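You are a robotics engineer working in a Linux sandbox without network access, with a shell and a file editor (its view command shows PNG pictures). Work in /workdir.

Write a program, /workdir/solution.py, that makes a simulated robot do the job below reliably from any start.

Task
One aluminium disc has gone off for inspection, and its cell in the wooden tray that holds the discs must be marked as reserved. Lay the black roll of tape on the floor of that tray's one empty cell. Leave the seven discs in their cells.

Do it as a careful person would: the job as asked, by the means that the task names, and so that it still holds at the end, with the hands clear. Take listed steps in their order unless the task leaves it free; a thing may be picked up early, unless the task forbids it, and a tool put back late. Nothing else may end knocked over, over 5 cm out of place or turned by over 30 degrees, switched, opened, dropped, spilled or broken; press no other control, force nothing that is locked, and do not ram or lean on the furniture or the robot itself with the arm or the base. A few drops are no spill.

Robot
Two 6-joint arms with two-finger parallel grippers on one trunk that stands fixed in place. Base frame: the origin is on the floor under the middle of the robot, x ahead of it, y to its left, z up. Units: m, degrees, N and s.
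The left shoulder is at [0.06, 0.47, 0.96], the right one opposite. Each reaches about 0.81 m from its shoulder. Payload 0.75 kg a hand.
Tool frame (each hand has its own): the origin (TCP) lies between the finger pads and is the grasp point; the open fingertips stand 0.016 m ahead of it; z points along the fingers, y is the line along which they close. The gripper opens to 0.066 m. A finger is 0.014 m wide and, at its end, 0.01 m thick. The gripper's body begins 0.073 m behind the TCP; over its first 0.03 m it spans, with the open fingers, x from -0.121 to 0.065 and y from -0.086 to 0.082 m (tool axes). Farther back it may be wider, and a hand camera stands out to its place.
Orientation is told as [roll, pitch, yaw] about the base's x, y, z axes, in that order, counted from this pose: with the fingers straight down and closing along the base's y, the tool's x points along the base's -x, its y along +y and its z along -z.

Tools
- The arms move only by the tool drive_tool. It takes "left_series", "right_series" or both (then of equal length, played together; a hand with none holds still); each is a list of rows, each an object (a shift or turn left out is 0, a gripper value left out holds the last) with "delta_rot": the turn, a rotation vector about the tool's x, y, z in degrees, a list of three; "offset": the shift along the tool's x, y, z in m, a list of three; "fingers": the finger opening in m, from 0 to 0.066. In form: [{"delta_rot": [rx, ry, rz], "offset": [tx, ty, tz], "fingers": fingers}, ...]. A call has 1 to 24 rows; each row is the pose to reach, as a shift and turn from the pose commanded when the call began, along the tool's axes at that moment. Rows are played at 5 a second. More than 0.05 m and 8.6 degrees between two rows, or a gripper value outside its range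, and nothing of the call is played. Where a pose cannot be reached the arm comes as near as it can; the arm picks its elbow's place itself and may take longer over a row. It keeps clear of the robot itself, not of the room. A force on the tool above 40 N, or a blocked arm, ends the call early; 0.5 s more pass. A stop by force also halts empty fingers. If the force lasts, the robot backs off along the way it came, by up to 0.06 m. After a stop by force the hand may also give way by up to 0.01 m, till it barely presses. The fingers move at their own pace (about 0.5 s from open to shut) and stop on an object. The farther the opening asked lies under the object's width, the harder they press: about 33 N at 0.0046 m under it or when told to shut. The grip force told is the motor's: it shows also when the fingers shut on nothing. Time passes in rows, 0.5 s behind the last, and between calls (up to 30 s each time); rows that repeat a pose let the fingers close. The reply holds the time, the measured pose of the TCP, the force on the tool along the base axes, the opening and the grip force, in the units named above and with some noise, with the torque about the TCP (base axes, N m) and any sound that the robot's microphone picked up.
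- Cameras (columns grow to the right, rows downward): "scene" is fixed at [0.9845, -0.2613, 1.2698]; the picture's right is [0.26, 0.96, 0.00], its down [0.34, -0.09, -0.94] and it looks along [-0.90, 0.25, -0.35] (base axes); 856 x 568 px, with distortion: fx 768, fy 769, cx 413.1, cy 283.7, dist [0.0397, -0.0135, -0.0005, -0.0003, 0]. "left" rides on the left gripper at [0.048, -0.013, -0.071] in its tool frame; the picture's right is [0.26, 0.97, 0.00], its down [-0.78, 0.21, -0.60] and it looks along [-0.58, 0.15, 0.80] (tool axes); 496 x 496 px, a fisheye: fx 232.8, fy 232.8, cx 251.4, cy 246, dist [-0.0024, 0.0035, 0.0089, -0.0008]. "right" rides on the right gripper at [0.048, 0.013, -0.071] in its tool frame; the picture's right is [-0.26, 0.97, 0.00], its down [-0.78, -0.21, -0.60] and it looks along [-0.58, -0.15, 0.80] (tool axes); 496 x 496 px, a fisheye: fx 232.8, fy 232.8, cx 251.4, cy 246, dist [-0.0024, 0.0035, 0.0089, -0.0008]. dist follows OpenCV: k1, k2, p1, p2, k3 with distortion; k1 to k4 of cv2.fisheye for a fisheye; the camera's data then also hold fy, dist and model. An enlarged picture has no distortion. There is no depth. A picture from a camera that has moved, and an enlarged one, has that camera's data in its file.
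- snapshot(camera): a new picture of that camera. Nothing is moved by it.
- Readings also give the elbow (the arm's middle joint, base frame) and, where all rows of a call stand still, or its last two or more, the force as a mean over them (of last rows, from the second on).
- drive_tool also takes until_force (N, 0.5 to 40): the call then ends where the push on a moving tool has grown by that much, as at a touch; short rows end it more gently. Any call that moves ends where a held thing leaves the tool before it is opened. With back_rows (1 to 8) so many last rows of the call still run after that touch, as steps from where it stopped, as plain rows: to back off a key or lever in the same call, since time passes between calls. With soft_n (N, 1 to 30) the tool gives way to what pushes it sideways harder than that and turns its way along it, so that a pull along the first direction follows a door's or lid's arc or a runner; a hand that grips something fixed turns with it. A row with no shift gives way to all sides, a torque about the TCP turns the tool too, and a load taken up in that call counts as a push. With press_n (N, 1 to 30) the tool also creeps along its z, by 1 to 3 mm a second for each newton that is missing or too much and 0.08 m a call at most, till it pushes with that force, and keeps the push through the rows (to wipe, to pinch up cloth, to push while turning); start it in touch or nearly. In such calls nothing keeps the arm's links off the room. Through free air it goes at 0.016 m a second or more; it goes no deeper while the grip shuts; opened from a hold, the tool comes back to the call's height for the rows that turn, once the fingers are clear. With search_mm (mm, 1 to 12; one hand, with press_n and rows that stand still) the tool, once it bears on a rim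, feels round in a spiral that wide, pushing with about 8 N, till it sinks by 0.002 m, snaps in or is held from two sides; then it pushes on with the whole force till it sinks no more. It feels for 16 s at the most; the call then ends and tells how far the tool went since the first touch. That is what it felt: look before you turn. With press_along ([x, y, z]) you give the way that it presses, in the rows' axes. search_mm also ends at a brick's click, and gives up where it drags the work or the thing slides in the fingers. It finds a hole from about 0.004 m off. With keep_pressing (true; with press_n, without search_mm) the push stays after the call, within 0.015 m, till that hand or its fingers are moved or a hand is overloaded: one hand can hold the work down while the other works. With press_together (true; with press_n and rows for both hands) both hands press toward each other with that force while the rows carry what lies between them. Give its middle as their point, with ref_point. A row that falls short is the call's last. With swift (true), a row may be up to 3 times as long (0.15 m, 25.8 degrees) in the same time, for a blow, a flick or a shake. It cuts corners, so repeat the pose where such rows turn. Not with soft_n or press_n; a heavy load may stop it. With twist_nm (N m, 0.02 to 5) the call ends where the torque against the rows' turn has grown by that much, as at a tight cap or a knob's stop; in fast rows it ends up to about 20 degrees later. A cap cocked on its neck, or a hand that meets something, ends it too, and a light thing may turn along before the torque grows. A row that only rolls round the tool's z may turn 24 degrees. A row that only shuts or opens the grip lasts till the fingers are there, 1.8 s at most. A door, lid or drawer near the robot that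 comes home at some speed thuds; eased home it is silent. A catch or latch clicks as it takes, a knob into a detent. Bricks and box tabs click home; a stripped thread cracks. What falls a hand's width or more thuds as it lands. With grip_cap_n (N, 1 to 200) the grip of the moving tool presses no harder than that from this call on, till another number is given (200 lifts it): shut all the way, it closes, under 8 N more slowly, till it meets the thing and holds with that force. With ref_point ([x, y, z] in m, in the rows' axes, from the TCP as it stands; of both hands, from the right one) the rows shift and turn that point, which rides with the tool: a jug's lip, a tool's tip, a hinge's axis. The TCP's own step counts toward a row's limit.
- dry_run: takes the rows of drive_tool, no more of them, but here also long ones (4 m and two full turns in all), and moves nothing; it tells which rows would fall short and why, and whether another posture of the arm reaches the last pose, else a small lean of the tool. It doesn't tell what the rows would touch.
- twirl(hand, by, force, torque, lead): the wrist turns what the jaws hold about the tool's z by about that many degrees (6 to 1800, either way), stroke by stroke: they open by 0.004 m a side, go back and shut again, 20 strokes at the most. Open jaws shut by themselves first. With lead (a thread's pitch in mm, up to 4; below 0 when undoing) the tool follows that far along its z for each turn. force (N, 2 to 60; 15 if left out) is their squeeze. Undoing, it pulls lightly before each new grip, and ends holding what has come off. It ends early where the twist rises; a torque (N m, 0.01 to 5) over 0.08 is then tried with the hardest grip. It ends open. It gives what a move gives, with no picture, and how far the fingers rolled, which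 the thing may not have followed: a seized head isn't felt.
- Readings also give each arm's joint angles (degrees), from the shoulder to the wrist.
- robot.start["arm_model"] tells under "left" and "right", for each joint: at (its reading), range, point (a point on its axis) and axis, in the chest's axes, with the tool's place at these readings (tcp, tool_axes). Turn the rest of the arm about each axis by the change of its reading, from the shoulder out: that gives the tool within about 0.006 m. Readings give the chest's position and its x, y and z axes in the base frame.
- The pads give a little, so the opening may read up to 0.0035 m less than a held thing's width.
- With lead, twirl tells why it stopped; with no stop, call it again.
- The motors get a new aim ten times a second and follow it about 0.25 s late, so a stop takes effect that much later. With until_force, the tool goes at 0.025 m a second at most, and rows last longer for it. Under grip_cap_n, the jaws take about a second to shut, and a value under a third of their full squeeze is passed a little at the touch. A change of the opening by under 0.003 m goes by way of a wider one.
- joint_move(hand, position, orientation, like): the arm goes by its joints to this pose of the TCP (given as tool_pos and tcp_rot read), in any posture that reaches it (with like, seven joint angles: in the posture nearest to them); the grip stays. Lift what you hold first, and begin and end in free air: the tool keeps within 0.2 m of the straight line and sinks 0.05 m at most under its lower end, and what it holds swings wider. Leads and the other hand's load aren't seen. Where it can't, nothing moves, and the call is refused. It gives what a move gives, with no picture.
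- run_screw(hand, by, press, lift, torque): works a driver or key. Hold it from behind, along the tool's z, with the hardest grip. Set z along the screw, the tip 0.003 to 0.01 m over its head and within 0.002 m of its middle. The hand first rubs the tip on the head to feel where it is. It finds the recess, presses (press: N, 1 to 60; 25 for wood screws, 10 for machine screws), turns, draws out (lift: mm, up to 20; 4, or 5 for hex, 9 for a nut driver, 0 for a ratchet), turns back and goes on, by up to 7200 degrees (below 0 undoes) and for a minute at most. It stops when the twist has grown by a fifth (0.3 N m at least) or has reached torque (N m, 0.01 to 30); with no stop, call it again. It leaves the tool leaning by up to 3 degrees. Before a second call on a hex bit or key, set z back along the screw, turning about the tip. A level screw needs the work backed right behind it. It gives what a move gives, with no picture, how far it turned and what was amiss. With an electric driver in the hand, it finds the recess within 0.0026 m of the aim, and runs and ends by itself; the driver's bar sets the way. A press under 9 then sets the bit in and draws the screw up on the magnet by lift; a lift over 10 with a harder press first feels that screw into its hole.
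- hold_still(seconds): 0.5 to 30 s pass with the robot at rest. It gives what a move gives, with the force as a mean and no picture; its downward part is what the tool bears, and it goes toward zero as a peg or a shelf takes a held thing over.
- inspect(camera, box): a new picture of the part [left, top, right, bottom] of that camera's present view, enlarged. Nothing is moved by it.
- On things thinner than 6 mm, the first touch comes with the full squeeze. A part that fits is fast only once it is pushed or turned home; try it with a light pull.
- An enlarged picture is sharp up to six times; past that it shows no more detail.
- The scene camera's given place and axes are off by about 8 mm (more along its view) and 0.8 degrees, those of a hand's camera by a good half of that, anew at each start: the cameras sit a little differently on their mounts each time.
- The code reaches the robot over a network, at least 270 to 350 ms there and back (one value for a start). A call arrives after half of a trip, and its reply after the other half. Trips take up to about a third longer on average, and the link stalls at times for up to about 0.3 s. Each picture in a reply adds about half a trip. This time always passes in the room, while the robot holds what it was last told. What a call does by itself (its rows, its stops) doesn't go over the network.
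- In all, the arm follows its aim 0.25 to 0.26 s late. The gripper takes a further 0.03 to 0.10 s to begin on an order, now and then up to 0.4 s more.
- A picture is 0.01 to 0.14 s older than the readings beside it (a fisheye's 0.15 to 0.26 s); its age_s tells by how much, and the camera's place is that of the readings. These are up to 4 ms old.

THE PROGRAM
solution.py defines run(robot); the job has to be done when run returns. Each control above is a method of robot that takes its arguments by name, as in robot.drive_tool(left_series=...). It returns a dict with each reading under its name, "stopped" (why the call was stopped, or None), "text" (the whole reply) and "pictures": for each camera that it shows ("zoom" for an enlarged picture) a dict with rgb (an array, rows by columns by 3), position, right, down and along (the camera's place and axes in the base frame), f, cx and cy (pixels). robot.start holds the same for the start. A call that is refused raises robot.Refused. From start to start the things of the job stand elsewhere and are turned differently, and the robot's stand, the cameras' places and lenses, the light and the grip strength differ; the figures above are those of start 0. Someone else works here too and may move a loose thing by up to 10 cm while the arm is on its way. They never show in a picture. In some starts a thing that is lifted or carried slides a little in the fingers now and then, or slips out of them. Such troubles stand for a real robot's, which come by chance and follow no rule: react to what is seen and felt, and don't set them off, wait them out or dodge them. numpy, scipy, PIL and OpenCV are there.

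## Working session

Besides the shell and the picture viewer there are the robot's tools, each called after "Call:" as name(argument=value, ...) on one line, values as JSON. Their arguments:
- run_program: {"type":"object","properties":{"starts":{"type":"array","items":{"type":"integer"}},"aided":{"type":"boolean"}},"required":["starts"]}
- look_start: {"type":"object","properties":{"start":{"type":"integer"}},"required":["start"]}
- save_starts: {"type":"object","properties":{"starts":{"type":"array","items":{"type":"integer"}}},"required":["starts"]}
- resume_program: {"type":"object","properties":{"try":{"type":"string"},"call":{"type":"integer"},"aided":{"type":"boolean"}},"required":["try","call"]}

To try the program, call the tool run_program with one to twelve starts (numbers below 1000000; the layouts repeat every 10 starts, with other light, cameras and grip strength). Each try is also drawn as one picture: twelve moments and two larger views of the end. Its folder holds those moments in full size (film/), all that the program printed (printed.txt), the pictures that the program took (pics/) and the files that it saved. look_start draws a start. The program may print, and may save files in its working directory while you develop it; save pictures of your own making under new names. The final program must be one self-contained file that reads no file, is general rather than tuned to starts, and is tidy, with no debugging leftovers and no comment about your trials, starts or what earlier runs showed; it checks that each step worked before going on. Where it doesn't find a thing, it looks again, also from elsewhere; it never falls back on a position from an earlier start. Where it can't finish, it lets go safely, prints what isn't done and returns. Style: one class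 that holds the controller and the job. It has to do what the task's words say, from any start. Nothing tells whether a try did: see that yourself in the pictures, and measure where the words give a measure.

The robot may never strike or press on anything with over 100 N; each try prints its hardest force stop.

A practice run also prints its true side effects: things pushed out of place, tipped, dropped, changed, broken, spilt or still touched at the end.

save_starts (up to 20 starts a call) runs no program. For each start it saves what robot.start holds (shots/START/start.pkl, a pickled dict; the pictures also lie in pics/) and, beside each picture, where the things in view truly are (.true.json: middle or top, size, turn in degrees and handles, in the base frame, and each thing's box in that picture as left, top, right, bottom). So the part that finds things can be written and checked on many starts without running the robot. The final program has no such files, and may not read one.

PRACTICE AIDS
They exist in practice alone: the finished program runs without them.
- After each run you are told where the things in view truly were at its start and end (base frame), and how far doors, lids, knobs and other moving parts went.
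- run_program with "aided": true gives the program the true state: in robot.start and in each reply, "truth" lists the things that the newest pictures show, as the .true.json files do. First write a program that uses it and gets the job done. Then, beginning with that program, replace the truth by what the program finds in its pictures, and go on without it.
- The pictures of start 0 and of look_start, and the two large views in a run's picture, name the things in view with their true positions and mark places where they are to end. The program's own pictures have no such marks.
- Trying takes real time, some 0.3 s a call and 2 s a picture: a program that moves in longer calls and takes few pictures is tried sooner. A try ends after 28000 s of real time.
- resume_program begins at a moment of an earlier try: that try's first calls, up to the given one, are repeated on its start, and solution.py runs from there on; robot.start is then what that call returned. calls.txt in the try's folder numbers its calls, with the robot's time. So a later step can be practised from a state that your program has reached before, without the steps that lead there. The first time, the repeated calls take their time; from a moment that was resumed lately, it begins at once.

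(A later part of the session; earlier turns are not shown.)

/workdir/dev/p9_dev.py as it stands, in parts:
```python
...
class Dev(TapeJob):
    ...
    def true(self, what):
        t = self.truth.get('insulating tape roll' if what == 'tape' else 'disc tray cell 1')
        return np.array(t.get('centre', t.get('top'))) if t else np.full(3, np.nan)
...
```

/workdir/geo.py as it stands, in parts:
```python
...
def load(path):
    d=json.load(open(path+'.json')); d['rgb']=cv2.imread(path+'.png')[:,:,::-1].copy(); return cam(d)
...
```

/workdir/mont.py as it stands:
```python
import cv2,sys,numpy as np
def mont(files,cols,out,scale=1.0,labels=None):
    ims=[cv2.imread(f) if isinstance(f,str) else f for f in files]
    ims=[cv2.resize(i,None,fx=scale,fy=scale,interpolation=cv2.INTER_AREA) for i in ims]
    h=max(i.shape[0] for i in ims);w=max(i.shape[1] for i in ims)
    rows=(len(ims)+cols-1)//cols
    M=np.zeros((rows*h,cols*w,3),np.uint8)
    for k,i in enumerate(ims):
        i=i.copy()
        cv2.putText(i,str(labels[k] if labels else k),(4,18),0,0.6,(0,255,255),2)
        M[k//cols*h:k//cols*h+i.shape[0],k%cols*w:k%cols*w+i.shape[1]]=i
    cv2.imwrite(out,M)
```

```bash
cd /workdir && cat dev/p2_find.py dev/p3_hand.py
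```

```text
    # ------------------------------------------------------------------ finding the cell

    def ring_means(self, view, layer, around, half, height, step, rings):
        """Means of a layer over rings (inner, outer radius) around each point of a level plane."""
        values, clear, points = self.top_view(view, layer, around, half, height, step)
        means = []
        for inner, outer in rings:
            ticks = np.arange(-int(outer / step), int(outer / step) + 1) * step
            radius = np.hypot(*np.meshgrid(ticks, ticks))
            kernel = ((radius >= inner) & (radius <= outer)).astype(np.float32)
            seen, total = (cv2.filter2D(image, -1, kernel / kernel.sum(),
                                        borderType=cv2.BORDER_CONSTANT)
                           for image in (clear, values * clear))
            means.append(np.where(seen > 0.4, total / np.maximum(seen, 0.4), np.nan))
        return points, means

    def find_discs(self, view, around, half):
        """Middles of the aluminium discs: grey rounds with a dark bore and wood all round."""
        plane = (around, half, self.DISC_TOP, 0.002)
        points, (face, frame) = self.ring_means(view, "yellow", *plane, [(0, .044), (.051, .063)])
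        _, (bore, boss) = self.ring_means(view, "light", *plane, [(0, .006), (.010, .017)])
        likely = (frame - face > 0.02) & (boss - bore > 0.15)
        rank = np.where(likely, (frame - face) / 0.03 + (boss - bore) / 0.4, 0).astype(np.float32)
        angles = np.linspace(0, 2 * np.pi, 32, endpoint=False)
        out = np.c_[np.cos(angles), np.sin(angles), 0 * angles]

        def edges(tries):
            middles = np.c_[tries, np.full(len(tries), self.DISC_TOP)][:, None]
            rim, seen_rim = self.contrast(view, middles + out * self.DISC_RADIUS, out, 2, "yellow")
            hole, seen_hole = self.contrast(view, middles + out * 0.0075, out, 1.5)
            return (np.tanh(rim / 0.06) * seen_rim + np.tanh(hole / 0.5) * seen_hole).mean(1)

        discs = []
        for middle in points[likely & (rank == cv2.dilate(rank, np.ones((31, 31))))]:
            pixels = self.project(view, middle + out[:, None] * np.arange(.01, .071, .003)[:, None])
            yellow, seen = self.sample(view["yellow"], pixels), self.sample(view["clear"], pixels)
            whole = seen.min(1) > 0.9
            if whole.sum() >= 14:
                step = yellow[whole, 13:].max(1) - yellow[whole, :11].max(1)
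                if (step > 0.02).mean() > 0.75:
                    discs.append(self.climb(edges, middle[:2], [0.002] * 2, 5, 40)[0])
        return np.reshape(discs, (-1, 2))

    def find_cell(self, view, around, half):
        """The wooden, disc-less corner of a square of cells whose diagonal holds two discs."""
        discs = self.find_discs(view, around, half)
        patch = self.grid(*[np.linspace(-0.044, 0.044, 12)] * 2, [0.0])
        patch = patch[np.linalg.norm(patch, axis=1) < 0.045]
        cells = []
        for first, second in permutations(discs, 2):
            diagonal = second - first
            middle = (first + second + [-diagonal[1], diagonal[0]]) / 2
            if (abs(np.linalg.norm(diagonal) / self.CELL_PITCH / np.sqrt(2) - 1) > 0.15
                    or np.linalg.norm(discs - middle, axis=1).min() < 0.06):
                continue
            cell = self.fit_tray(discs, middle, np.arctan2(*diagonal[::-1]) + np.pi / 4)
            floor = self.project(view, np.r_[cell["p"][:2], self.WALL_TOP] + patch)
            metal = self.project(view, np.r_[first, self.DISC_TOP] + patch)
            seen = self.sample(view["clear"], floor) > 0.9
            grey = np.median(self.sample(view["yellow"], metal)[self.sample(view["clear"], metal) > 0.9])
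            wood = seen & (self.sample(view["yellow"], floor) > grey + 0.02)
            if seen.mean() > 0.5 and wood.sum() > 0.25 * seen.sum():
                cells.append(dict(cell, score=wood.sum() / seen.sum()))
        return max(cells, key=lambda cell: cell["score"], default=None)

    def fit_tray(self, discs, middle, yaw):
        """The cell's pose from the grid on which the discs lie, and the discs' grid places."""
        steps = (discs - middle) @ self.turn([0, 0, yaw])[:2, :2] / self.CELL_PITCH
        places = np.round(steps)
        on_grid = np.linalg.norm(steps - places, axis=1) < 0.25
        near = on_grid & (np.abs(places).max(1) <= 1)
        model, seen = places[near] @ [1, 1j] * self.CELL_PITCH, discs[near] @ [1, 1j]
        yaw = np.angle(np.vdot(model - model.mean(), seen - seen.mean()))
        middle = seen.mean() - model.mean() * np.exp(1j * yaw)
        return dict(p=np.array([middle.real, middle.imag, self.CELL_FLOOR]), yaw=yaw,
                    places=places[on_grid])

    def fit_walls(self, view, cell):
        """Refines the cell's place on the edges of its walls, for a close view."""
        along = np.linspace(-0.045, 0.045, 10)
        lines, outward = [], []
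        for quarter in range(4):
            out, side, _ = self.turn([0, 0, cell["yaw"] + quarter * np.pi / 2]).T
            edges = [(self.CELL_HALF, self.WALL_TOP), (self.CELL_HALF + 0.006, self.WALL_TOP)]
            if (view["p"] - cell["p"]) @ out < self.CELL_HALF - 0.01:
                edges.append((self.CELL_HALF, self.CELL_FLOOR))
            for offset, height in edges:
                lines.append(np.r_[cell["p"][:2], height] + offset * out + along[:, None] * side)
                outward.append([out])
        lines, outward = np.array(lines), np.array(outward)

        def score(shifts):
            points = lines + np.c_[shifts, np.zeros(len(shifts))][:, None, None]
            light, seen = self.contrast(view, points, outward, 2.5)
            yellow, _ = self.contrast(view, points, outward, 2.5, "yellow")
            edge = (np.abs((np.tanh(light / 0.15) * seen).sum(-1))
                    + 0.5 * np.abs((np.tanh(yellow / 0.04) * seen).sum(-1)))
            return edge.sum(-1) / np.maximum(1.5 * seen.sum((-1, -2)), 40)

        shifts = self.grid(*[np.arange(-0.010, 0.0101, 0.001)] * 2)
        scores = score(shifts)
        return dict(cell, p=cell["p"] + np.r_[shifts[scores.argmax()], 0], score=scores.max())

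    # ------------------------------------------------------------------ finding the roll

    def roll_score(self, view, middles, normals, reach, count=48):
        """How well rolls in these poses match the picture's edges, from 0 to 1."""
        normals = normals * np.sign(((view["p"] - middles) * normals).sum(-1, keepdims=True))
        first = np.cross(normals, [0.61, 0.79, 0.05])
        first /= np.linalg.norm(first, axis=-1, keepdims=True)
        angles = np.linspace(0, 2 * np.pi, count, endpoint=False)[:, None]
        out = first[:, None] * np.cos(angles) + np.cross(normals, first)[:, None] * np.sin(angles)
        rise = normals[:, None] * self.HEIGHT
        top = middles[:, None] + rise / 2
        rim = top + out * (self.OUTER - 0.0003)
        facing = ((view["p"] - rim) * out).sum(-1) > 0
        outline, seen_outline = self.contrast(view, rim - rise * facing[..., None], out, reach)
        shoulder, seen_shoulder = self.contrast(view, rim, out, reach)
        bore, seen_bore = self.contrast(view, top + out * self.INNER, out, reach)
        seen_shoulder = 0.5 * seen_shoulder * facing
        total = (np.tanh(outline / 0.5) * seen_outline
                 + np.tanh(np.abs(shoulder) / 0.3) * seen_shoulder
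                 + 0.5 * np.tanh(np.abs(bore) / 0.3) * seen_bore).sum(-1)
        weight = (seen_outline + seen_shoulder + 0.5 * seen_bore).sum(-1)
        return total / np.maximum(weight, 0.8 * count)

    def fit_roll(self, view, middle, normal, level=False):
        """Refines a roll's pose; a level one keeps its height and axis."""
        across = self.align(self.UP, normal)[:, :2].T
        free = np.array([1, 1, 0, 0, 0] if level else [1, 1, 1, 40, 40])

        def axes(tries):
            normals = normal + tries[:, 3:] @ across
            return normals / np.linalg.norm(normals, axis=1, keepdims=True)

        best = np.r_[middle, 0, 0]
        for reach, spread, rounds in ((4, 0.004, 4), (1.5, 0.0015, 7)):
            best, score = self.climb(lambda t: self.roll_score(view, t[:, :3], axes(t), reach),
                                     best, spread * free, rounds, 40 if level else 100)
        return dict(p=best[:3], n=axes(best[None])[0], score=score, level=level)

    def settle(self, view, roll):
        """Takes a roll as lying flat on the table or the cell's floor if that fits as well."""
        for base in (self.TABLE, self.CELL_FLOOR):
            height = base + self.HEIGHT / 2
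            if abs(roll["n"][2]) > 0.97 and abs(roll["p"][2] - height) < 0.014:
                ray = roll["p"] - view["p"]
                flat = self.fit_roll(view, view["p"] + ray * (height - view["p"][2]) / ray[2], self.UP, True)
                if flat["score"] > roll["score"] - 0.07:
                    return flat
        return dict(roll, n=roll["n"] * np.sign(roll["n"][2] or 1))

    def find_roll(self, view, around, half):
        """The roll in any pose on the table or the tray, or None."""
        points, (blob, ground) = self.ring_means(
            view, "light", around, half, self.TABLE + self.HEIGHT / 2, 0.004, [(0, .034), (.046, .066)])
        darkness = np.nan_to_num(ground - blob).astype(np.float32)
        peaks = (darkness > 0.1) & (darkness == cv2.dilate(darkness, np.ones((11, 11))))
        normals = np.array([self.UP] + [self.attitude(heading, lean)[:, 2] for lean in (22, 48, 75)
                                        for heading in range(0, 360, 45)])
        offsets = self.grid(*[np.arange(-0.015, 0.016, 0.005)] * 2, [0.0])
        guesses = []
        for peak in points[peaks][np.argsort(-darkness[peaks])][:12]:
            ray = (peak - view["p"]) / (peak - view["p"])[2]
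            flat = np.concatenate([peak + ray * rise + offsets for rise in (0, 0.028, 0.046)])
            middles = np.r_[flat, np.tile(peak + ray * 0.028 + offsets, (len(normals), 1))]
            axes = np.r_[np.tile(self.UP, (len(flat), 1)), np.repeat(normals, len(offsets), 0)]
            scores = self.roll_score(view, middles, axes, 4, 16).reshape(-1, len(offsets))
            for group in np.argsort(-scores.max(1))[:4]:
                index = group * len(offsets) + scores[group].argmax()
                guesses.append((scores[group].max(), middles[index], axes[index]))
        guesses.sort(key=lambda guess: -guess[0])
        fits = [self.fit_roll(view, middle, axis) for _, middle, axis in guesses[:7]]
        fits = [fit for fit in fits if self.is_roll(view, fit) and -0.005 < fit["p"][2] - self.TABLE < 0.1]
        return self.settle(view, max(fits, key=lambda fit: fit["score"])) if fits else None

    def is_roll(self, view, roll):
        """Whether a fit has the edges and the plain, dark face of the roll."""
        face = roll["n"] * np.sign((view["p"] - roll["p"]) @ roll["n"])
        angles = np.linspace(0, 2 * np.pi, 24, endpoint=False)
        out = np.c_[np.cos(angles), np.sin(angles), 0 * angles] @ self.align(self.UP, roll["n"]).T
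        pixels = self.project(view, roll["p"] + face * self.HEIGHT / 2 + out * (self.OUTER + self.INNER) / 2)
        light = self.sample(view["light"], pixels)[self.sample(view["clear"], pixels) > 0.9]
        if len(light) < 6:
            return False
        roll["dbg"] = (light.std(), np.percentile(view["light"][view["clear"] > 0], 75) - np.median(light))
        return roll["score"] > self.ROLL_MATCH and light.std() < 0.3

    # ------------------------------------------------------------------ the hand and its camera

    @classmethod
    def attitude(cls, heading, lean):
        """Tool axes with the fingers leaning toward the heading and closing across it."""
        return Rotation.from_euler("yz", [-lean, heading], degrees=True).as_matrix() @ cls.DOWN

    def bearing(self, hand, point):
        away = point - self.SHOULDER[hand]
        return np.degrees(np.arctan2(away[1], away[0]))

    def reading(self, hand):
        angles = Rotation.from_euler("xyz", self.state[hand + "_tcp_rot"], degrees=True)
        return np.array(self.state[hand + "_tool_pos"]), angles.as_matrix() @ self.DOWN

    def pose(self, hand):
        """The tool's true pose: its reading, corrected by what the last picture showed."""
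        p, R = self.reading(hand)
        return p + self.UP * self.lift_error[hand], R @ self.turn_error[hand]

    def opening(self, hand):
        return self.state[hand + "_grip_width"]

    def finger_points(self, side, opening, depths):
        """The corners of one finger's cross-sections at these distances from its tip."""
        points = []
        for depth in depths:
            back = 0.001 + self.FLARE_BACK * depth + (0.008 if depth > 0.046 else 0)
            near = self.TIP_NEAR + self.FLARE_NEAR * depth + (0.001 if depth > 0.046 else 0)
            far = self.TIP_FAR + self.FLARE_FAR * depth
            points += [[x, side * (opening / 2 + y), self.TIP_Z - depth]
                       for x in (far, near) for y in (0, back)]
        return np.array(points)

    def tool_view(self, view, hand):
        """The same picture with the camera's pose in the tool frame."""
        return dict(view, p=self.lens_p[hand] + self.lens_shift[hand], R=self.lens_R[hand])

    def calibrate_lens(self, hand, views):
        """Finds where the camera truly sits from the outline of the wide open fingertips."""
        points, outward = [], []
        for side in (-1, 1):
            near = np.array([self.TIP_NEAR, side * (self.WIDE / 2 + 0.0005), self.TIP_Z])
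            far = np.array([self.TIP_FAR, near[1], self.TIP_Z])
            for share in np.linspace(0.04, 1, 12):
                points += [near + 0.025 * share * np.array([self.FLARE_NEAR, side * self.FLARE_BACK, -1]),
                           far + 0.025 * share * np.array([self.FLARE_FAR, side * 0.12, -1]),
                           near + share * (far - near)]
                outward += [[1, 0, 0], [0, -side, 0], [0, -side, 0]]
        points, outward = np.array(points), np.array(outward)
        brightest = np.max([view["light"] for view in views], 0)
        view = dict(views[0], p=self.lens_p[hand], R=self.lens_R[hand], light=brightest)

        def score(shifts, reach):
            return np.tanh(self.contrast(view, points - shifts[:, None], outward, reach)[0] / 0.8).mean(1)

        shifts = self.grid(*[np.arange(-0.015, 0.0151, 0.0015)] * 3)
        shift, value = self.climb(lambda s: score(s, 1.3), shifts[score(shifts, 3).argmax()], [0.0015] * 3)
        if value > max(self.lens_score[hand], 0.45):
            self.lens_shift[hand], self.lens_score[hand] = shift, value

    def look(self, hand):
        """A picture from the hand, with the fingers masked and the camera's true pose."""
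        view = self.make_view(self.robot.snapshot(camera=hand)["pictures"][hand])
        if self.opening(hand) > self.WIDE - 0.001 and len(self.open_views[hand]) < 4:
            self.open_views[hand].append(view)
            self.calibrate_lens(hand, self.open_views[hand])
        inside = self.tool_view(view, hand)
        hidden = np.zeros(view["clear"].shape, np.uint8)
        hidden[int(view["cy"] + 0.8 * view["f"]):] = 1
        for side in (-1, 1):
            for depths in (np.linspace(0, 0.045, 4), np.linspace(0.047, 0.085, 4)):
                corners = self.project(inside, self.finger_points(side, self.opening(hand), depths))
                cv2.fillConvexPoly(hidden, cv2.convexHull(np.round(corners).astype(np.int32)), 1)
        view["clear"] = view["clear"] * (1 - cv2.dilate(hidden, np.ones((7, 7))))

        read_R = view["R"] @ self.lens_R[hand].T
        read_p = view["p"] - read_R @ self.lens_p[hand]

        def place_camera():
            p, R = read_p + self.UP * self.lift_error[hand], read_R @ self.turn_error[hand]
            view.update(p=p + R @ inside["p"], R=R @ inside["R"], tool=(p, R))

        place_camera()
        holes = self.fit_hole_grid(view, view["p"] + 0.08 * view["R"][:, 2])
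        if holes:
            swing = 0.0
            if self.grid_direction is not None:
                swing = (self.grid_direction - holes["direction"] + np.pi / 4) % (np.pi / 2) - np.pi / 4
            R = self.turn([0, 0, swing]) @ holes["tilt"] @ view["tool"][1]
            lift = self.TABLE + holes["height"] - (R @ inside["p"])[2] - read_p[2]
            if Rotation.from_matrix(read_R.T @ R).magnitude() < 0.22 and abs(lift) < 0.05:
                self.turn_error[hand], self.lift_error[hand] = read_R.T @ R, lift
                view["levelled"] = True
                place_camera()
        return view

    def look_at_scene(self):
        view = self.make_view(self.robot.snapshot(camera="scene")["pictures"]["scene"])
        view.update(self.scene_pose)
        return view

    # ------------------------------------------------------------------ moving

    def drive(self, hand, p, R, pace=0.03, **options):
        """One call toward a true pose. Rows count from the command, so sag cancels out."""
        here, axes = self.pose(hand)
        shift = axes.T @ (p - here)
        spin = Rotation.from_matrix(axes.T @ R).as_rotvec(degrees=True)
        shift, spin = self.turn_error[hand] @ shift, self.turn_error[hand] @ spin
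        count = max(1, int(np.ceil(max(np.linalg.norm(shift) / pace, np.linalg.norm(spin) / 6))))
        rows = [dict(offset=(shift * k / count).tolist(), delta_rot=(spin * k / count).tolist())
                for k in range(1, min(count, 23) + 1)]
        self.state = self.robot.drive_tool(**{hand + "_series": rows + rows[-1:]}, **options)
        return self.state["stopped"]

    def go(self, hand, p, R, within=0.002, **options):
        """Drives and corrects till the readings show the pose; False if stopped or short of it."""
        for _ in range(6):
            here, axes = self.pose(hand)
            miss = np.linalg.norm(p - here) + 0.1 * Rotation.from_matrix(axes.T @ R).magnitude()
            if miss < within:
                return True
            if self.drive(hand, p, R, **options):
                return False
        return np.linalg.norm(p - self.pose(hand)[0]) < within + 0.004

    def set_fingers(self, hand, opening):
        self.state = self.robot.drive_tool(**{hand + "_series": [dict(fingers=float(opening))] * 2})

    def rise(self, hand, height):
        p, R = self.pose(hand)
        if p[2] < height - 0.004:
            return self.go(hand, np.r_[p[:2], height], R, 0.006, pace=0.02)
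        return True

    def travel(self, hand, p, R, within=0.002):
        """Goes to a pose over the top of the trays, and comes down on it from above."""
        if np.linalg.norm((p - self.pose(hand)[0])[:2]) > 0.025:
            self.rise(hand, self.DISC_TOP + 0.06)
            above = np.r_[p[:2], max(p[2], self.DISC_TOP + 0.07)]
            self.go(hand, above, R, 0.02)
        return self.go(hand, p, R, within)

    def park(self, hand):
        """Takes an arm up and back to its own side."""
        side = np.sign(self.SHOULDER[hand][1])
        p, R = self.pose(hand)
        if side * p[1] < 0.34 or p[0] > 0.42:
            self.rise(hand, self.TABLE + 0.13)
            rest = np.array([0.28, side * 0.37, self.TABLE + 0.30])
            self.go(hand, rest, self.attitude(self.bearing(hand, rest), 0), 0.03)

    def reach_margin(self, hand, p, R):
        """How far the wrist stays inside the arm's reach at a true pose of the tool."""
        wrist = p - self.UP * self.lift_error[hand] - self.HAND_LENGTH * R @ self.turn_error[hand][2]
        return self.WRIST_REACH - np.linalg.norm(wrist - self.SHOULDER[hand])

    def view_from(self, hand, target, distance, swing=0.0):
        """Looks at a place from as nearly straight above as the arm can."""
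        for lean in range(0, 70, 5):
            R = self.attitude(self.bearing(hand, target) + swing, lean)
            p = target - distance * R[:, 2] - R @ self.lens_p[hand]
            if self.reach_margin(hand, p, R) > 0.025:
                break
        self.travel(hand, p, R, 0.012)
        return self.look(hand)
```

```bash
cd /workdir && cat dev/p4_plan.py dev/p5_job.py dev/p8_run.py dev/p9_dev.py dev/lib.py dev/t_hand.py dev/show.py
```

```text
    # ------------------------------------------------------------------ planning

    def map_obstacles(self, views):
        """Points that fill the tray and whatever else is wooden in every picture that shows it."""
        axes = self.turn([0, 0, self.cell["yaw"]])
        origin = np.r_[self.cell["p"][:2], 0]
        ticks = np.arange(-0.0605, 0.0606, 0.0055)
        block = self.grid(ticks, ticks, np.linspace(self.TABLE + 0.004, self.WALL_TOP, 7))
        in_wall = np.abs(block[:, :2]).max(1) > self.CELL_HALF
        disc = self.grid(ticks, ticks, [self.DISC_TOP])
        disc = disc[np.hypot(disc[:, 0], disc[:, 1]) < self.DISC_RADIUS + 0.003]
        places = self.cell["places"]
        tray = [block[in_wall]] + [np.r_[block, disc] + np.r_[place * self.CELL_PITCH, 0]
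                                   for place in places]
        tray = np.concatenate(tray) @ axes.T + origin

        ticks = np.arange(-0.45, 0.451, 0.01)
        space = self.grid(ticks, ticks, self.TABLE + np.arange(0.012, 0.17, 0.02)) + origin
        space = space[cKDTree(tray[:, :2]).query(space[:, :2])[0] > 0.06]
        wooden, other = np.zeros(len(space)), np.zeros(len(space))
        for view in views:
            pixels = self.project(view, space)
            seen = self.sample(view["clear"], pixels) > 0.9
            wood = self.sample(view["yellow"], pixels) > 0.04
            wooden, other = wooden + (seen & wood), other + (seen & ~wood)
        self.obstacles = cKDTree(np.r_[tray, space[(wooden >= 2) & (other == 0)]])

    def room(self, p, R, opening):
        """The hand's clearance from obstacles and table, as a share of what is comfortable."""
        depths = [0, 0.008, 0.016, 0.025, 0.035, 0.045, 0.055, 0.07]
        fingers = np.concatenate([self.finger_points(side, opening, depths) for side in (-1, 1)])
        body = self.grid(np.linspace(-0.121, 0.065, 10), np.linspace(-0.086, 0.086, 9), [-0.073])
        fingers, body = p + fingers @ R.T, p + body @ R.T
        finger_gap = self.obstacles.query(fingers, distance_upper_bound=0.03)[0].min()
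        body_gap = self.obstacles.query(body, distance_upper_bound=0.04)[0].min()
        return min((finger_gap - 0.003) / 0.009, (body_gap - 0.008) / 0.02,
                   (body[:, 2].min() - self.TABLE - 0.003) / 0.015, 1)

    def hold(self, lean, side):
        """The roll's middle and axis in the tool frame, with one finger central in its bore."""
        slope = np.radians(lean)
        depth = 0.015 - 0.003 * lean / 45
        tip = self.TIP_NEAR - self.TIP_FAR
        rear = -depth * np.tan(slope + np.arctan(self.FLARE_NEAR))
        front = tip * np.cos(slope) + (depth - tip * np.sin(slope)) * max(
            np.tan(-np.arctan(self.FLARE_FAR) - slope), 0)
        R = self.attitude(0, lean)
        middle = np.array([(rear + front) / 2, side * 0.0245, depth - self.HEIGHT / 2])
        return dict(p=[self.TIP_NEAR, 0, self.TIP_Z] + R.T @ middle, n=R.T @ self.UP)

    def tool_for(self, held, middle, normal, heading, extra_lean=0.0):
        """The tool pose that puts a roll, held so, at this place with this axis."""
        lean = np.degrees(np.arctan2(-held["n"][0], -held["n"][2]))
        level = self.attitude(heading, lean)
        R = self.align(level @ held["n"], normal) @ level
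        R = self.attitude(heading, extra_lean) @ self.attitude(heading, 0).T @ R
        return middle - R @ held["p"], R

    def rate(self, hand, p, R, opening, lift):
        """Worst of reach and room at a pose and over it: 1 is comfortable, below 0 won't do."""
        reach = min(self.reach_margin(hand, p + self.UP * h, R) for h in (0, lift)) / 0.025
        return reach if reach < 0 else min(reach, self.room(p, R, opening))

    def plan_laying(self, hand, held, spot):
        """The best way to lay a roll, held so, on a spot: its score, heading, lean and shift."""
        bearing = self.bearing(hand, spot)
        inward = -self.turn([0, 0, np.radians(bearing)])[:, 0]
        middle = spot + self.UP * self.HEIGHT / 2
        options = self.grid(np.arange(-60, 61, 15), [0, 4, 8, 12], [0, 0.005, 0.010])
        costs = 0.001 * np.abs(options[:, 0]) + 0.04 * options[:, 1] + 25 * options[:, 2]
        best = dict(score=-np.inf)
        for (swing, extra_lean, short), cost in zip(options[np.argsort(costs)], np.sort(costs)):
            if 1 - cost <= best["score"]:
                break
            aside = np.sign(held["p"][1]) * self.attitude(bearing + swing, 0)[:, 1]
            shift = 0.004 * aside + short * inward
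            p, R = self.tool_for(held, middle + shift, self.UP, bearing + swing, extra_lean)
            score = self.rate(hand, p, R, self.RELEASE, 0.04) - cost
            if score > best["score"]:
                best = dict(score=score, heading=bearing + swing, extra_lean=extra_lean, shift=shift)
        return best

    def plan_grasp(self, hand, roll, spot):
        """The grasp that is best both for picking the roll up and for laying it on the spot."""
        bearing = self.bearing(hand, roll["p"])
        best = dict(score=-np.inf)
        for lean in range(0, 56, 5):
            for side in (-1, 1):
                if 1 - 0.008 * lean <= best["score"]:
                    return best
                held = self.hold(lean, side)
                laying = self.plan_laying(hand, held, spot)["score"]
                for swing in np.arange(-90, 91, 15):
                    cost = 0.008 * lean + 0.001 * abs(swing)
                    if laying - cost > best["score"]:
                        p, R = self.tool_for(held, roll["p"], roll["n"], bearing + swing)
                        score = min(laying, self.rate(hand, p, R, self.PINCH, 0.07)) - cost
                        if score > best["score"]:
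                            best = dict(score=score, hand=hand, held=held, spot=spot,
                                        heading=bearing + swing, lean=lean)
        return best

    # ------------------------------------------------------------------ the job

    def __init__(self, robot):
        self.robot, self.state = robot, robot.start
        self.lens_p, self.lens_R = {}, {}
        for hand in self.SHOULDER:
            view, (p, R) = self.make_view(robot.start["pictures"][hand]), self.reading(hand)
            self.lens_p[hand], self.lens_R[hand] = R.T @ (view["p"] - p), R.T @ view["R"]
        self.lens_shift = {hand: np.zeros(3) for hand in self.SHOULDER}
        self.lens_score = {hand: 0.0 for hand in self.SHOULDER}
        self.open_views = {hand: [] for hand in self.SHOULDER}
        self.turn_error = {hand: np.eye(3) for hand in self.SHOULDER}
        self.lift_error = {hand: 0.0 for hand in self.SHOULDER}
        self.grid_direction, self.scene_pose = None, {}
        self.cell = self.obstacles = None

    def run(self):
        scene = self.make_view(self.robot.start["pictures"]["scene"])
        self.cell = self.find_cell(scene, [0.55, 0], 0.7)
        holes = self.fit_hole_grid(scene, self.cell["p"])
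        self.grid_direction = holes["direction"]
        self.scene_pose = dict(R=holes["tilt"] @ scene["R"], p=np.r_[scene["p"][:2], self.TABLE + holes["height"]])
        scene.update(self.scene_pose)
        self.cell = self.find_cell(scene, self.cell["p"], 0.4)
        roll = self.find_level_roll(scene, self.cell["p"], 0.4, self.TABLE)
        t = self.true('tape')
        roll = dict(p=t, n=self.UP)
        self.map_obstacles([scene])
        plans = [self.plan_grasp(h, roll, self.cell["p"]) for h in self.SHOULDER]
        for p in plans: print({k: v for k, v in p.items() if k != 'held'})
        hand = max(plans, key=lambda p: p["score"])["hand"]
        self.park("left" if hand == "right" else "right")
        v1 = self.view_from(hand, self.cell["p"], 0.24)
        cell = self.find_cell(v1, self.cell["p"], 0.4)
        print('cell', cell and ((cell["p"] - self.true('cell')) * 1000, np.degrees(cell["yaw"]), cell["score"], len(cell["places"])))
        if cell: self.cell = dict(cell, places=cell["places"])
        v2 = self.view_from(hand, roll["p"], 0.22)
        roll = self.find_level_roll(v2, roll["p"], 0.25, self.TABLE)
        self.map_obstacles([scene, v1, v2])
        plan = self.plan_grasp(hand, roll, self.cell["p"])
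        print({k: v for k, v in plan.items() if k != 'held'})
        self.set_fingers(hand, self.PINCH)
        held = plan["held"]
        for above in (0.07, 0.035, 0.035, 0.02):
            p, R = self.tool_for(held, roll["p"], roll["n"], plan["heading"])
            self.travel(hand, p + self.UP * above, R)
            v = self.look(hand)
            new = self.find_level_roll(v, roll["p"], 0.15, self.TABLE)
            print('roll', (new["p"] - roll["p"]) * 1000, (new["p"] - self.true('tape')) * 1000, new["score"])
            roll = new
        p, R = self.tool_for(held, roll["p"], roll["n"], plan["heading"])
        self.go(hand, p + self.UP * 0.016, R)
        self.go(hand, p, R, pace=0.006)
        self.look(hand)
        self.set_fingers(hand, 0)
        print('width', self.opening(hand))
        self.look(hand)
        self.rise(hand, p[2] + 0.07)
        self.look(hand)
        lay = self.plan_laying(hand, held, self.cell["p"]); print(lay)
        p, R = self.tool_for(held, self.cell["p"] + self.UP * self.HEIGHT / 2 + lay["shift"], self.UP, lay["heading"], lay["extra_lean"])
        if self.opening(hand) < .01 or not self.go(hand, p + self.UP * 0.04, R, .003, pace=.02): print('FAIL'); self.look(hand); self.look_at_scene(); return
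        self.look(hand)
        self.go(hand, p + self.UP * 0.018, R)
        self.look(hand)
        for h in (.008, .004, 0, -.003, -.006):
            self.drive(hand, p + self.UP * h, R, pace=.004)
        self.look(hand)
        self.set_fingers(hand, self.RELEASE)
        self.rise(hand, p[2] + 0.04)
        self.set_fingers(hand, self.WIDE)
        self.view_from(hand, self.cell["p"], 0.22)


def run(robot):
    TapeJob(robot).run()


import pickle
np.set_printoptions(suppress=True, precision=3, linewidth=170)
class Dev(TapeJob):
    n = 0
    def __init__(self, robot):
        self.truth = {}
        self.note(robot.start)
        outer = self
        class R:
            start = robot.start; Refused = robot.Refused
            def __getattr__(s, name):
                def call(**kw):
                    rep = getattr(robot, name)(**kw); outer.note(rep); outer.calls += 1; return rep
                return call
        self.calls = 0
        super().__init__(R())
    def note(self, rep):
        for t in rep.get('truth') or []:
            if 'name' in t: self.truth[t['name']] = t
    def true(self, what):
        t = self.truth.get('insulating tape roll' if what == 'tape' else 'disc tray cell 1')
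        return np.array(t.get('centre', t.get('top'))) if t else np.full(3, np.nan)
    def look(self, hand):
        v = super().look(hand)
        d = {k: x for k, x in v.items() if k not in ('light', 'yellow', 'clear')}
        d.update(clear8=(v['clear'] > .5), hand=hand, opening=self.opening(hand), lens=(self.lens_p[hand] + self.lens_shift[hand], self.lens_R[hand]), truth=dict(self.truth), cell=self.cell)
        pickle.dump(d, open(f'v{self.n:02d}.pkl', 'wb'))
        t = self.truth.get('insulating tape roll', {})
        print(f'LOOK v{self.n:02d} #{self.calls}', hand, v['levelled'], 'tool', v['tool'][0], 'E', Rotation.from_matrix(self.turn_error[hand]).as_rotvec(degrees=True).round(1), 'dz', round(self.lift_error[hand] * 1000, 1), 'lens', (self.lens_shift[hand] * 1000).round(1), round(float(self.lens_score[hand]), 2), 'TAPE', t.get('centre'), t.get('tilt'))
        self.n += 1
        return v
    def drive(self, hand, p, R, *a, **kw):
        p0 = self.pose(hand)[0]
        s = super().drive(hand, p, R, *a, **kw)
        q, A = self.pose(hand)
        print(f'  drive #{self.calls}', hand[0], self.state['time_s'], 'by', ((p - p0) * 1000).round(0), 'err', ((q - p) * 1000).round(1), round(np.degrees(Rotation.from_matrix(A.T @ R).magnitude()), 1), 'F', self.state[hand + '_contact_force'], 'w', self.opening(hand), s or '')
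        return s

def run(robot):
    Dev(robot).run()
import sys,pickle,json,time,glob,numpy as np
sys.path.insert(0,'/workdir')
from mont import mont
exec(''.join(open(f).read() for f in sorted(glob.glob('/workdir/dev/p[0-5]_*.py'))))
np.set_printoptions(suppress=True,linewidth=170,precision=3,legacy='1.25')
J=TapeJob.__new__(TapeJob)
def loadv(f):
    d=pickle.load(open(f,'rb')); v=J.make_view(d); v.update({k:x for k,x in d.items()}); v['clear']=d['clear8'].astype(np.float32); return v
from lib import *
TapeJob.ROLL_MATCH=.2
for f in sys.argv[1:]:
    v=loadv(f); t=v['truth']['insulating tape roll']; c=np.array(v['truth']['disc tray cell 1']['top'])
    out=[f[-17:-4],'w',v['opening'],'z',round(v['tool'][0][2],3)]
    if v['opening']>.06:
        t0=time.time(); r=J.find_roll(v,t['centre'],.3); ce=J.find_cell(v,c,.4)
        out+=['roll',r and (((r['p']-t['centre'])*1000).round(0),round(r['score'],2),r['level'],round(np.degrees(np.arccos(r['n'][2]))),t['tilt'],J.is_roll(v,r) and np.round(r['dbg'],2)),'cell',ce and (((ce['p']-c)*1000).round(0)[:2],round(ce['score'],2)),round(time.time()-t0,1)]
        m=np.zeros((496,496),np.uint8); cv2.circle(m,tuple(J.project(v,np.array(t['centre'])).astype(int)),60,1,-1); v['clear']=v['clear']*(1-m)
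        r=J.find_roll(v,t['centre'],.35); out+=['false',r and (round(r['score'],2),J.is_roll(v,r) and np.round(r['dbg'],2))]
        print(*out)
import sys,pickle,numpy as np,cv2
sys.path.insert(0,'.')
from mont import mont
ims=[];L=[]
for a in sys.argv[1:]:
    d,ks=a.split(':')
    for k in ks.split(','):
        v=pickle.load(open(f'runs/{d}/v{int(k):02d}.pkl','rb')); im=v['rgb'][:,:,::-1].copy()
        cs,_=cv2.findContours(v['clear8'].astype(np.uint8),cv2.RETR_LIST,cv2.CHAIN_APPROX_NONE); cv2.drawContours(im,cs,-1,(0,200,0),1)
        ims.append(im);L.append(d.split('start')[1]+':'+k)
mont(ims,min(4,len(ims)),'m1.png',.8 if len(ims)>4 else 1,L)
```

View /workdir/start0/pics/000_scene.png

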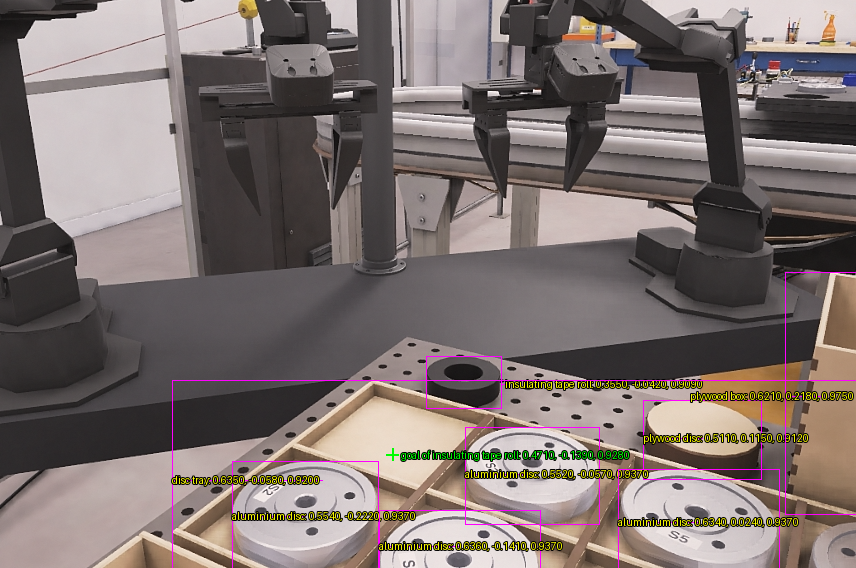

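```bash
cd /workdir && python3 dev/show.py 004_start0:1,3,5,7,8,9,10,11 && cat runs/004_start0/printed.txt | cut -c1-220 && cat dev/t_scene.py && ls shots/0 shots/0/pics && cat shots/0/pics/*scene*.true.json | head -c 2500
```

```text
{'score': np.float64(0.20196088301669773), 'hand': 'left', 'spot': array([ 0.466, -0.137,  0.928]), 'heading': np.float64(-60.05066359864368), 'lean': 55}
{'score': np.float64(1.0), 'hand': 'right', 'spot': array([ 0.466, -0.137,  0.928]), 'heading': np.float64(55.42335563809328), 'lean': 0}
  drive #1 l 7.6 by [ -6. 319. 110.] err [ 3.7  0.4 -3.7] 0.8 F [4.3, -3.5, -2.7] w 0.0661 
  drive #2 r 10.2 by [164.  33.  12.] err [-2.2 -1.4  2.1] 0.4 F [-14.3, -10.2, -8.5] w 0.066 
LOOK v00 #3 right True tool [ 0.462 -0.158  1.106] E [-0.6 -0.5  0.5] dz 0.8 lens [ 1.7  1.5 -3.6] 0.62 TAPE [0.355, -0.042, 0.909] 0
cell (array([ 0.746, -2.77 ,  0.   ]), np.float64(135.08962192049327), np.float32(0.54494673), 7)
  drive #4 r 14.0 by [-92. 114. -41.] err [ 3.4 -0.6  0.4] 0.6 F [-11.3, -17.0, -9.8] w 0.066 
LOOK v01 #5 right True tool [ 0.374 -0.045  1.066] E [-0.7 -0.5  0.4] dz 0.9 lens [ 1.8  1.5 -3.6] 0.69 TAPE [0.355, -0.042, 0.909] 0
{'score': np.float64(1.0), 'hand': 'right', 'spot': array([ 0.472, -0.142,  0.928]), 'heading': np.float64(55.209756552385926), 'lean': 0}
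  drive #7 r 18.9 by [-35.  17. -50.] err [ 0.2  1.3 -0.1] 0.5 F [-8.8, -16.0, -5.4] w 0.0403 
  drive #8 r 20.1 by [ -0.  -1. -24.] err [-0.1  1.1 -4.3] 0.8 F [8.2, 11.5, 6.7] w 0.0403 
  drive #9 r 21.3 by [ 0. -1.  4.] err [-0.9 -0.2 -8.4] 1.2 F [12.1, 19.7, 6.0] w 0.0403 
  drive #10 r 22.5 by [1. 0. 8.] err [-0.3  0.5 -6.6] 0.6 F [10.4, 16.1, 2.4] w 0.0403 
  drive #11 r 23.8 by [ 0. -1.  7.] err [ 0.3 -0.2 -0.6] 0.1 F [3.9, 6.6, -4.6] w 0.0403 
LOOK v02 #12 right True tool [ 0.339 -0.028  0.99 ] E [-0.6 -0.3  0.3] dz -0.2 lens [ 1.8  1.5 -3.6] 0.69 TAPE [0.355, -0.042, 0.909] 0
roll [-0.156 -0.223  0.   ] [ 1.453 -1.302  0.5  ] 0.69340533
  drive #13 r 26.3 by [ -0.  -0. -33.] err [1.2 0.5 2.4] 0.3 F [14.2, 22.6, 3.2] w 0.0403 
  drive #14 r 27.5 by [-1. -0. -2.] err [ 0.4  0.2 -0.1] 0.3 F [14.3, 22.3, 3.0] w 0.0403 
LOOK v03 #15 right True tool [ 0.339 -0.028  0.957] E [-0.7 -0.2  0.4] dz 0.4 lens [ 1.8  1.5 -3.6] 0.69 TAPE [0.355, -0.042, 0.909] 0
roll [-0.035  0.022  0.   ] [ 1.418 -1.28   0.5  ] 0.66295654
LOOK v04 #16 right True tool [ 0.338 -0.028  0.957] E [-0.8 -0.2  0.4] dz 0.5 lens [ 1.8  1.5 -3.6] 0.69 TAPE [0.355, -0.042, 0.909] 0
roll [ 0.061 -0.002  0.   ] [ 1.479 -1.282  0.5  ] 0.66272056
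  drive #17 r 30.9 by [ -0.  -0. -16.] err [-0.1  0.6  5.8] 0.6 F [11.0, 17.4, 3.5] w 0.0403 
  drive #18 r 32.1 by [ 0. -1. -6.] err [-0.1  0.7  5.7] 0.6 F [7.4, 10.0, 3.3] w 0.0403 
  drive #19 r 33.3 by [ 0. -1. -6.] err [-0.5 -1.   2. ] 0.3 F [5.9, 9.7, 5.4] w 0.0403 
  drive #20 r 34.5 by [ 0.  1. -2.] err [ 0.  -1.3  1.9] 0.3 F [-7.0, -9.4, -0.4] w 0.0403 
  drive #21 r 35.7 by [-0.  1. -2.] err [ 0.2 -1.   2. ] 0.3 F [-8.8, -15.0, -3.4] w 0.0403 
  drive #22 r 36.9 by [-0.  1. -2.] err [-0.1  0.4  0.4] 0.2 F [-10.7, -19.4, -4.2] w 0.0403 
LOOK v05 #23 right True tool [ 0.338 -0.028  0.942] E [-0.8 -0.3  0.5] dz 0.3 lens [ 1.8  1.5 -3.6] 0.69 TAPE [0.355, -0.042, 0.909] 0
roll [-0.012  0.03   0.   ] [ 1.467 -1.252  0.5  ] 0.65057683
  drive #24 r 39.3 by [ 0. -0. -4.] err [0.4 1.3 3. ] 0.2 F [1.1, -0.5, 5.4] w 0.0403 
  drive #25 r 40.5 by [-0. -1. -3.] err [ 0.2  1.  -0.7] 0.1 F [2.9, 2.7, 5.4] w 0.0403 
  drive #26 r 42.1 by [ -0.  -1. -15.] err [-0.7 -0.4 -0.1] 0.2 F [2.8, 3.3, 5.9] w 0.0403 
LOOK v06 #27 right True tool [ 0.338 -0.029  0.922] E [-0.9 -0.2  0.4] dz 0.3 lens [ 1.8  1.5 -3.6] 0.69 TAPE [0.355, -0.042, 0.909] 0
width 0.0178
LOOK v07 #29 right False tool [ 0.337 -0.028  0.92 ] E [-0.9 -0.2  0.4] dz 0.3 lens [ 1.8  1.5 -3.6] 0.69 TAPE [0.358, -0.043, 0.91] 0
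  drive #30 r 46.8 by [ 0.  0. 71.] err [ -1.   -0.6 -11.5] 1.4 F [-7.5, -11.3, -7.8] w 0.0178 
  drive #31 r 48.0 by [ 1.  1. 11.] err [ 0.   0.3 -7.2] 0.9 F [1.9, 3.0, -4.7] w 0.0178 
  drive #32 r 49.2 by [ 0. -0.  7.] err [-0.1  0.3 -3.4] 0.5 F [6.0, 12.1, -2.1] w 0.0178 
LOOK v08 #33 right True tool [ 0.337 -0.028  0.986] E [-0.7  0.3  0.4] dz -1.4 lens [ 1.8  1.5 -3.6] 0.69 TAPE [0.358, -0.042, 0.978] 1
{'score': np.float64(1.0), 'heading': np.float64(38.560648596172456), 'extra_lean': np.float64(0.0), 'shift': array([ 0.002, -0.003, -0.   ])}
  drive #34 r 52.6 by [124. -97.   3.] err [-1.5  0.3 18.3] 2.5 F [-18.1, -14.1, -8.0] w 0.0178 
  drive #35 r 53.8 by [  1.  -0. -18.] err [ 1.2 -0.6  0.5] 0.2 F [-18.5, -16.4, -7.9] w 0.0178 
LOOK v09 #36 right True tool [ 0.462 -0.126  0.992] E [-0.9 -0.4  0.3] dz 0.2 lens [ 1.8  1.5 -3.6] 0.69 TAPE [0.478, -0.145, 0.981] 1
  drive #37 r 55.9 by [ -1.   1. -24.] err [ 1.7 -2.1  2.4] 0.2 F [3.4, 1.8, 5.0] w 0.0178 
  drive #38 r 57.1 by [-2.  2. -2.] err [0.3 0.  1. ] 0.2 F [3.7, 1.9, 4.6] w 0.0178 
LOOK v10 #39 right True tool [ 0.461 -0.125  0.969] E [-0.9 -0.2  0.4] dz 0.3 lens [ 1.8  1.5 -3.6] 0.69 TAPE [0.477, -0.145, 0.958] 0
  drive #40 r 59.6 by [ -0.  -0. -11.] err [-1.  -0.4 -2. ] 0.4 F [5.5, 5.0, 4.9] w 0.0178 
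  drive #41 r 60.9 by [ 1.  0. -2.] err [-0.1  0.5  1.7] 0.1 F [4.0, 2.1, 5.4] w 0.0178 
  drive #42 r 62.3 by [ 0. -1. -6.] err [0.  0.5 0.6] 0.1 F [2.0, 2.6, 5.0] w 0.0178 
  drive #43 r 63.5 by [-0. -1. -4.] err [-0.2  0.3  1.3] 0.2 F [14.4, 12.8, 14.9] w 0.0178 
  drive #44 r 65.0 by [ 0. -0. -4.] err [-0.1  0.3  4.2] 0.5 F [11.5, 11.9, 16.5] w 0.0178 
LOOK v11 #45 right True tool [ 0.461 -0.125  0.948] E [-0.8 -0.3  0.4] dz 0.3 lens [ 1.8  1.5 -3.6] 0.69 TAPE [0.477, -0.144, 0.937] 0
  drive #47 r 69.1 by [ 0.  0. 42.] err [-0.7 -0.2 -8. ] 0.6 F [-19.3, -16.7, -8.4] w 0.0308 
  drive #48 r 70.2 by [1. 0. 8.] err [ 0.   0.5 -1.4] 0.6 F [-8.2, -7.1, -2.0] w 0.0308 
  drive #50 r 73.3 by [ 0.  0. 18.] err [-0.6 -0.5  1.8] 0.2 F [-20.1, -18.4, -9.4] w 0.0658 
  drive #51 r 75.1 by [ 14. -31.  77.] err [  2.1   2.4 -15.7] 2.0 F [17.8, 15.4, 8.8] w 0.0658 
  drive #52 r 76.3 by [-2. -2. 16.] err [ 0.2 -0.3  0.1] 0.3 F [16.1, 13.0, 7.3] w 0.0658 
LOOK v12 #53 right True tool [ 0.476 -0.158  1.085] E [-0.6 -0.5  0.6] dz 0.8 lens [ 1.8  1.6 -3.7] 0.72 TAPE [0.477, -0.144, 0.937] 0
from lib import *
TapeJob.ROLL_MATCH=.2
for s in range(int(sys.argv[1]),int(sys.argv[2])):
    r=pickle.load(open(f'shots/{s}/start.pkl','rb')); T=json.load(open(f'shots/{s}/pics/000_scene.true.json'))['things']
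    tape=[t for t in T if 'tape' in t['name']][0]['centre']; cell=[t for t in T if 'cell' in t['name']][0]
    t0=time.time(); v=J.make_view(r['pictures']['scene'])
    c=J.find_cell(v,[.55,0],.7)
    if c is None: print(s,'no cell'); continue
    g=J.fit_hole_grid(v,c['p'])
    if g: v['R']=g['tilt']@v['R']; v['p'][2]=.9+g['height']; c=J.find_cell(v,c['p'],.4)
    ro=J.find_roll(v,c['p'],.4)
    print(s,((c['p']-cell['top'])[:2]*1000).round(0),round(c['score'],2),'roll',ro and (((ro['p']-tape)*1000).round(0),round(ro['score'],2),ro['level'],J.is_roll(v,ro) and np.round(ro['dbg'],2)),round(time.time()-t0,1))
shots/0:
pics
start.pkl

shots/0/pics:
000_left.json
000_left.png
000_left.true.json
000_right.json
000_right.png
000_right.true.json
000_scene.json
000_scene.png
000_scene.true.json
{"time_s": 0.0, "things": [{"name": "insulating tape roll", "centre": [0.355, -0.042, 0.909], "size": [0.072, 0.072, 0.019], "yaw": 111.0, "tilt": 0, "foot_top_z": [0.9, 0.919], "box": [426, 356, 501, 408]}, {"name": "disc tray cell 1", "top": [0.471, -0.139, 0.928], "size": [0.11, 0.108], "yaw": -45.0}, {"name": "plywood disc", "centre": [0.511, 0.115, 0.912], "size": [0.09, 0.09, 0.024], "yaw": -45.0, "tilt": 0, "foot_top_z": [0.9, 0.924], "box": [643, 400, 761, 479]}, {"name": "aluminium disc", "centre": [0.554, -0.222, 0.937], "size": [0.096, 0.096, 0.018], "yaw": -45.0, "tilt": 0, "foot_top_z": [0.928, 0.946], "box": [232, 461, 378, 572]}, {"name": "aluminium disc", "centre": [0.552, -0.057, 0.937], "size": [0.096, 0.096, 0.018], "yaw": -5.0, "tilt": 0, "foot_top_z": [0.928, 0.946], "box": [465, 427, 599, 524]}, {"name": "aluminium disc", "centre": [0.636, -0.141, 0.937], "size": [0.096, 0.096, 0.018], "yaw": -5.0, "tilt": 0, "foot_top_z": [0.928, 0.946], "box": [379, 510, 540, 579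]}, {"name": "aluminium disc", "centre": [0.634, 0.024, 0.937], "size": [0.096, 0.096, 0.018], "yaw": 35.0, "tilt": 0, "foot_top_z": [0.928, 0.946], "box": [618, 469, 779, 581]}, {"name": "plywood box", "centre": [0.621, 0.218, 0.975], "size": [0.16, 0.16, 0.15], "yaw": -45.0, "tilt": 0, "foot_top_z": [0.9, 1.05], "box": [785, 272, 861, 514]}, {"name": "disc tray", "centre": [0.635, -0.058, 0.92], "size": [0.24, 0.47, 0.04], "yaw": -45.0, "tilt": 0, "foot_top_z": [0.9, 0.94], "box": [172, 380, 861, 582]}]}
```

View /workdir/m1.png

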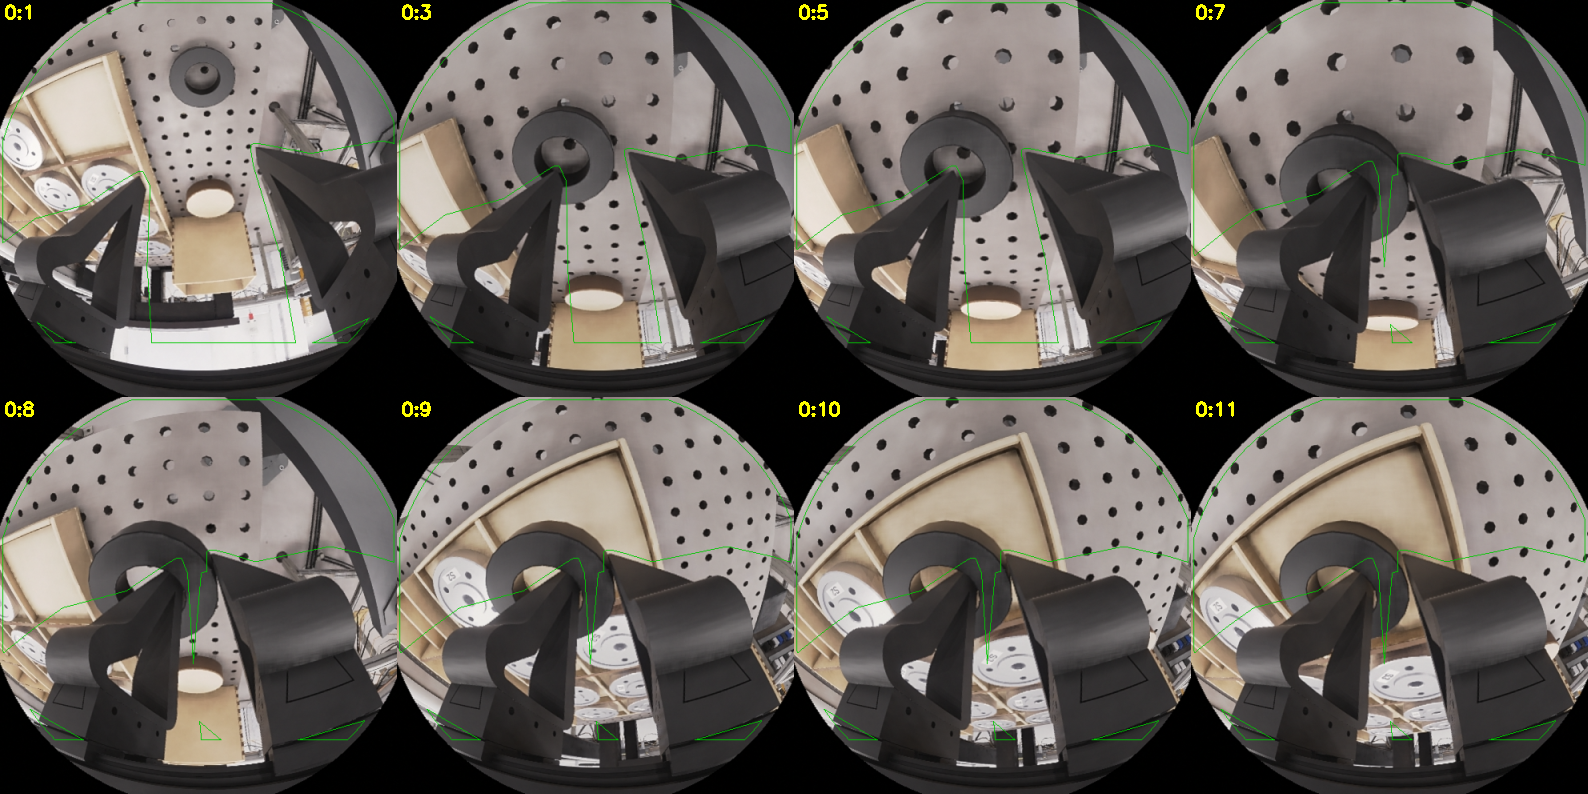

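```bash
cd /workdir && python3 - <<'E'
import json,numpy as np
for s in range(10):
    T={}
    for cam in ('scene','left','right'):
        for t in json.load(open(f'shots/{s}/pics/000_{cam}.true.json'))['things']:
            if 'alumin' in t['name']: continue
            T[t['name']]=t
    print(s, '; '.join(f"{k[:14]} {v.get('centre',v.get('top'))[:2]} y{v['yaw']:.0f}" for k,v in T.items()))
E
```

```text
0 insulating tap [0.355, -0.042] y111; disc tray cell [0.471, -0.139] y-45; plywood disc [0.511, 0.115] y-45; plywood box [0.621, 0.218] y-45; disc tray [0.635, -0.058] y-45
1 insulating tap [0.399, 0.071] y-53; disc tray cell [0.555, -0.054] y-45; plywood disc [0.595, 0.2] y-45
2 insulating tap [0.355, -0.003] y-44; disc tray cell [0.475, -0.134] y-45; plywood disc [0.515, 0.12] y-45; disc tray [0.639, -0.054] y-45; plywood box [0.625, 0.222] y-45
3 insulating tap [0.383, -0.001] y-102; disc tray cell [0.516, -0.093] y-45; plywood disc [0.556, 0.161] y-45; disc tray [0.68, -0.013] y-45
4 insulating tap [0.482, 0.055] y98; disc tray cell [0.544, -0.066] y-45; plywood disc [0.584, 0.188] y-45
5 insulating tap [0.546, 0.13] y1; disc tray cell [0.606, -0.004] y-45; plywood disc [0.646, 0.25] y-45
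6 insulating tap [0.477, -0.218] y128; disc tray cell [0.566, -0.114] y-45; plywood box [0.716, 0.243] y-45; plywood disc [0.607, 0.14] y-45
7 insulating tap [0.426, -0.005] y-45; disc tray cell [0.559, -0.121] y-45; plywood disc [0.6, 0.133] y-45
8 insulating tap [0.269, -0.055] y54; disc tray cell [0.518, -0.092] y-45; plywood disc [0.558, 0.162] y-45; disc tray [0.682, -0.011] y-45; plywood box [0.668, 0.264] y-45
9 insulating tap [0.327, 0.239] y-58; disc tray cell [0.481, 0.253] y0; plywood disc [0.33, 0.461] y0; plywood box [0.335, 0.611] y0; disc tray [0.54, 0.426] y0
```

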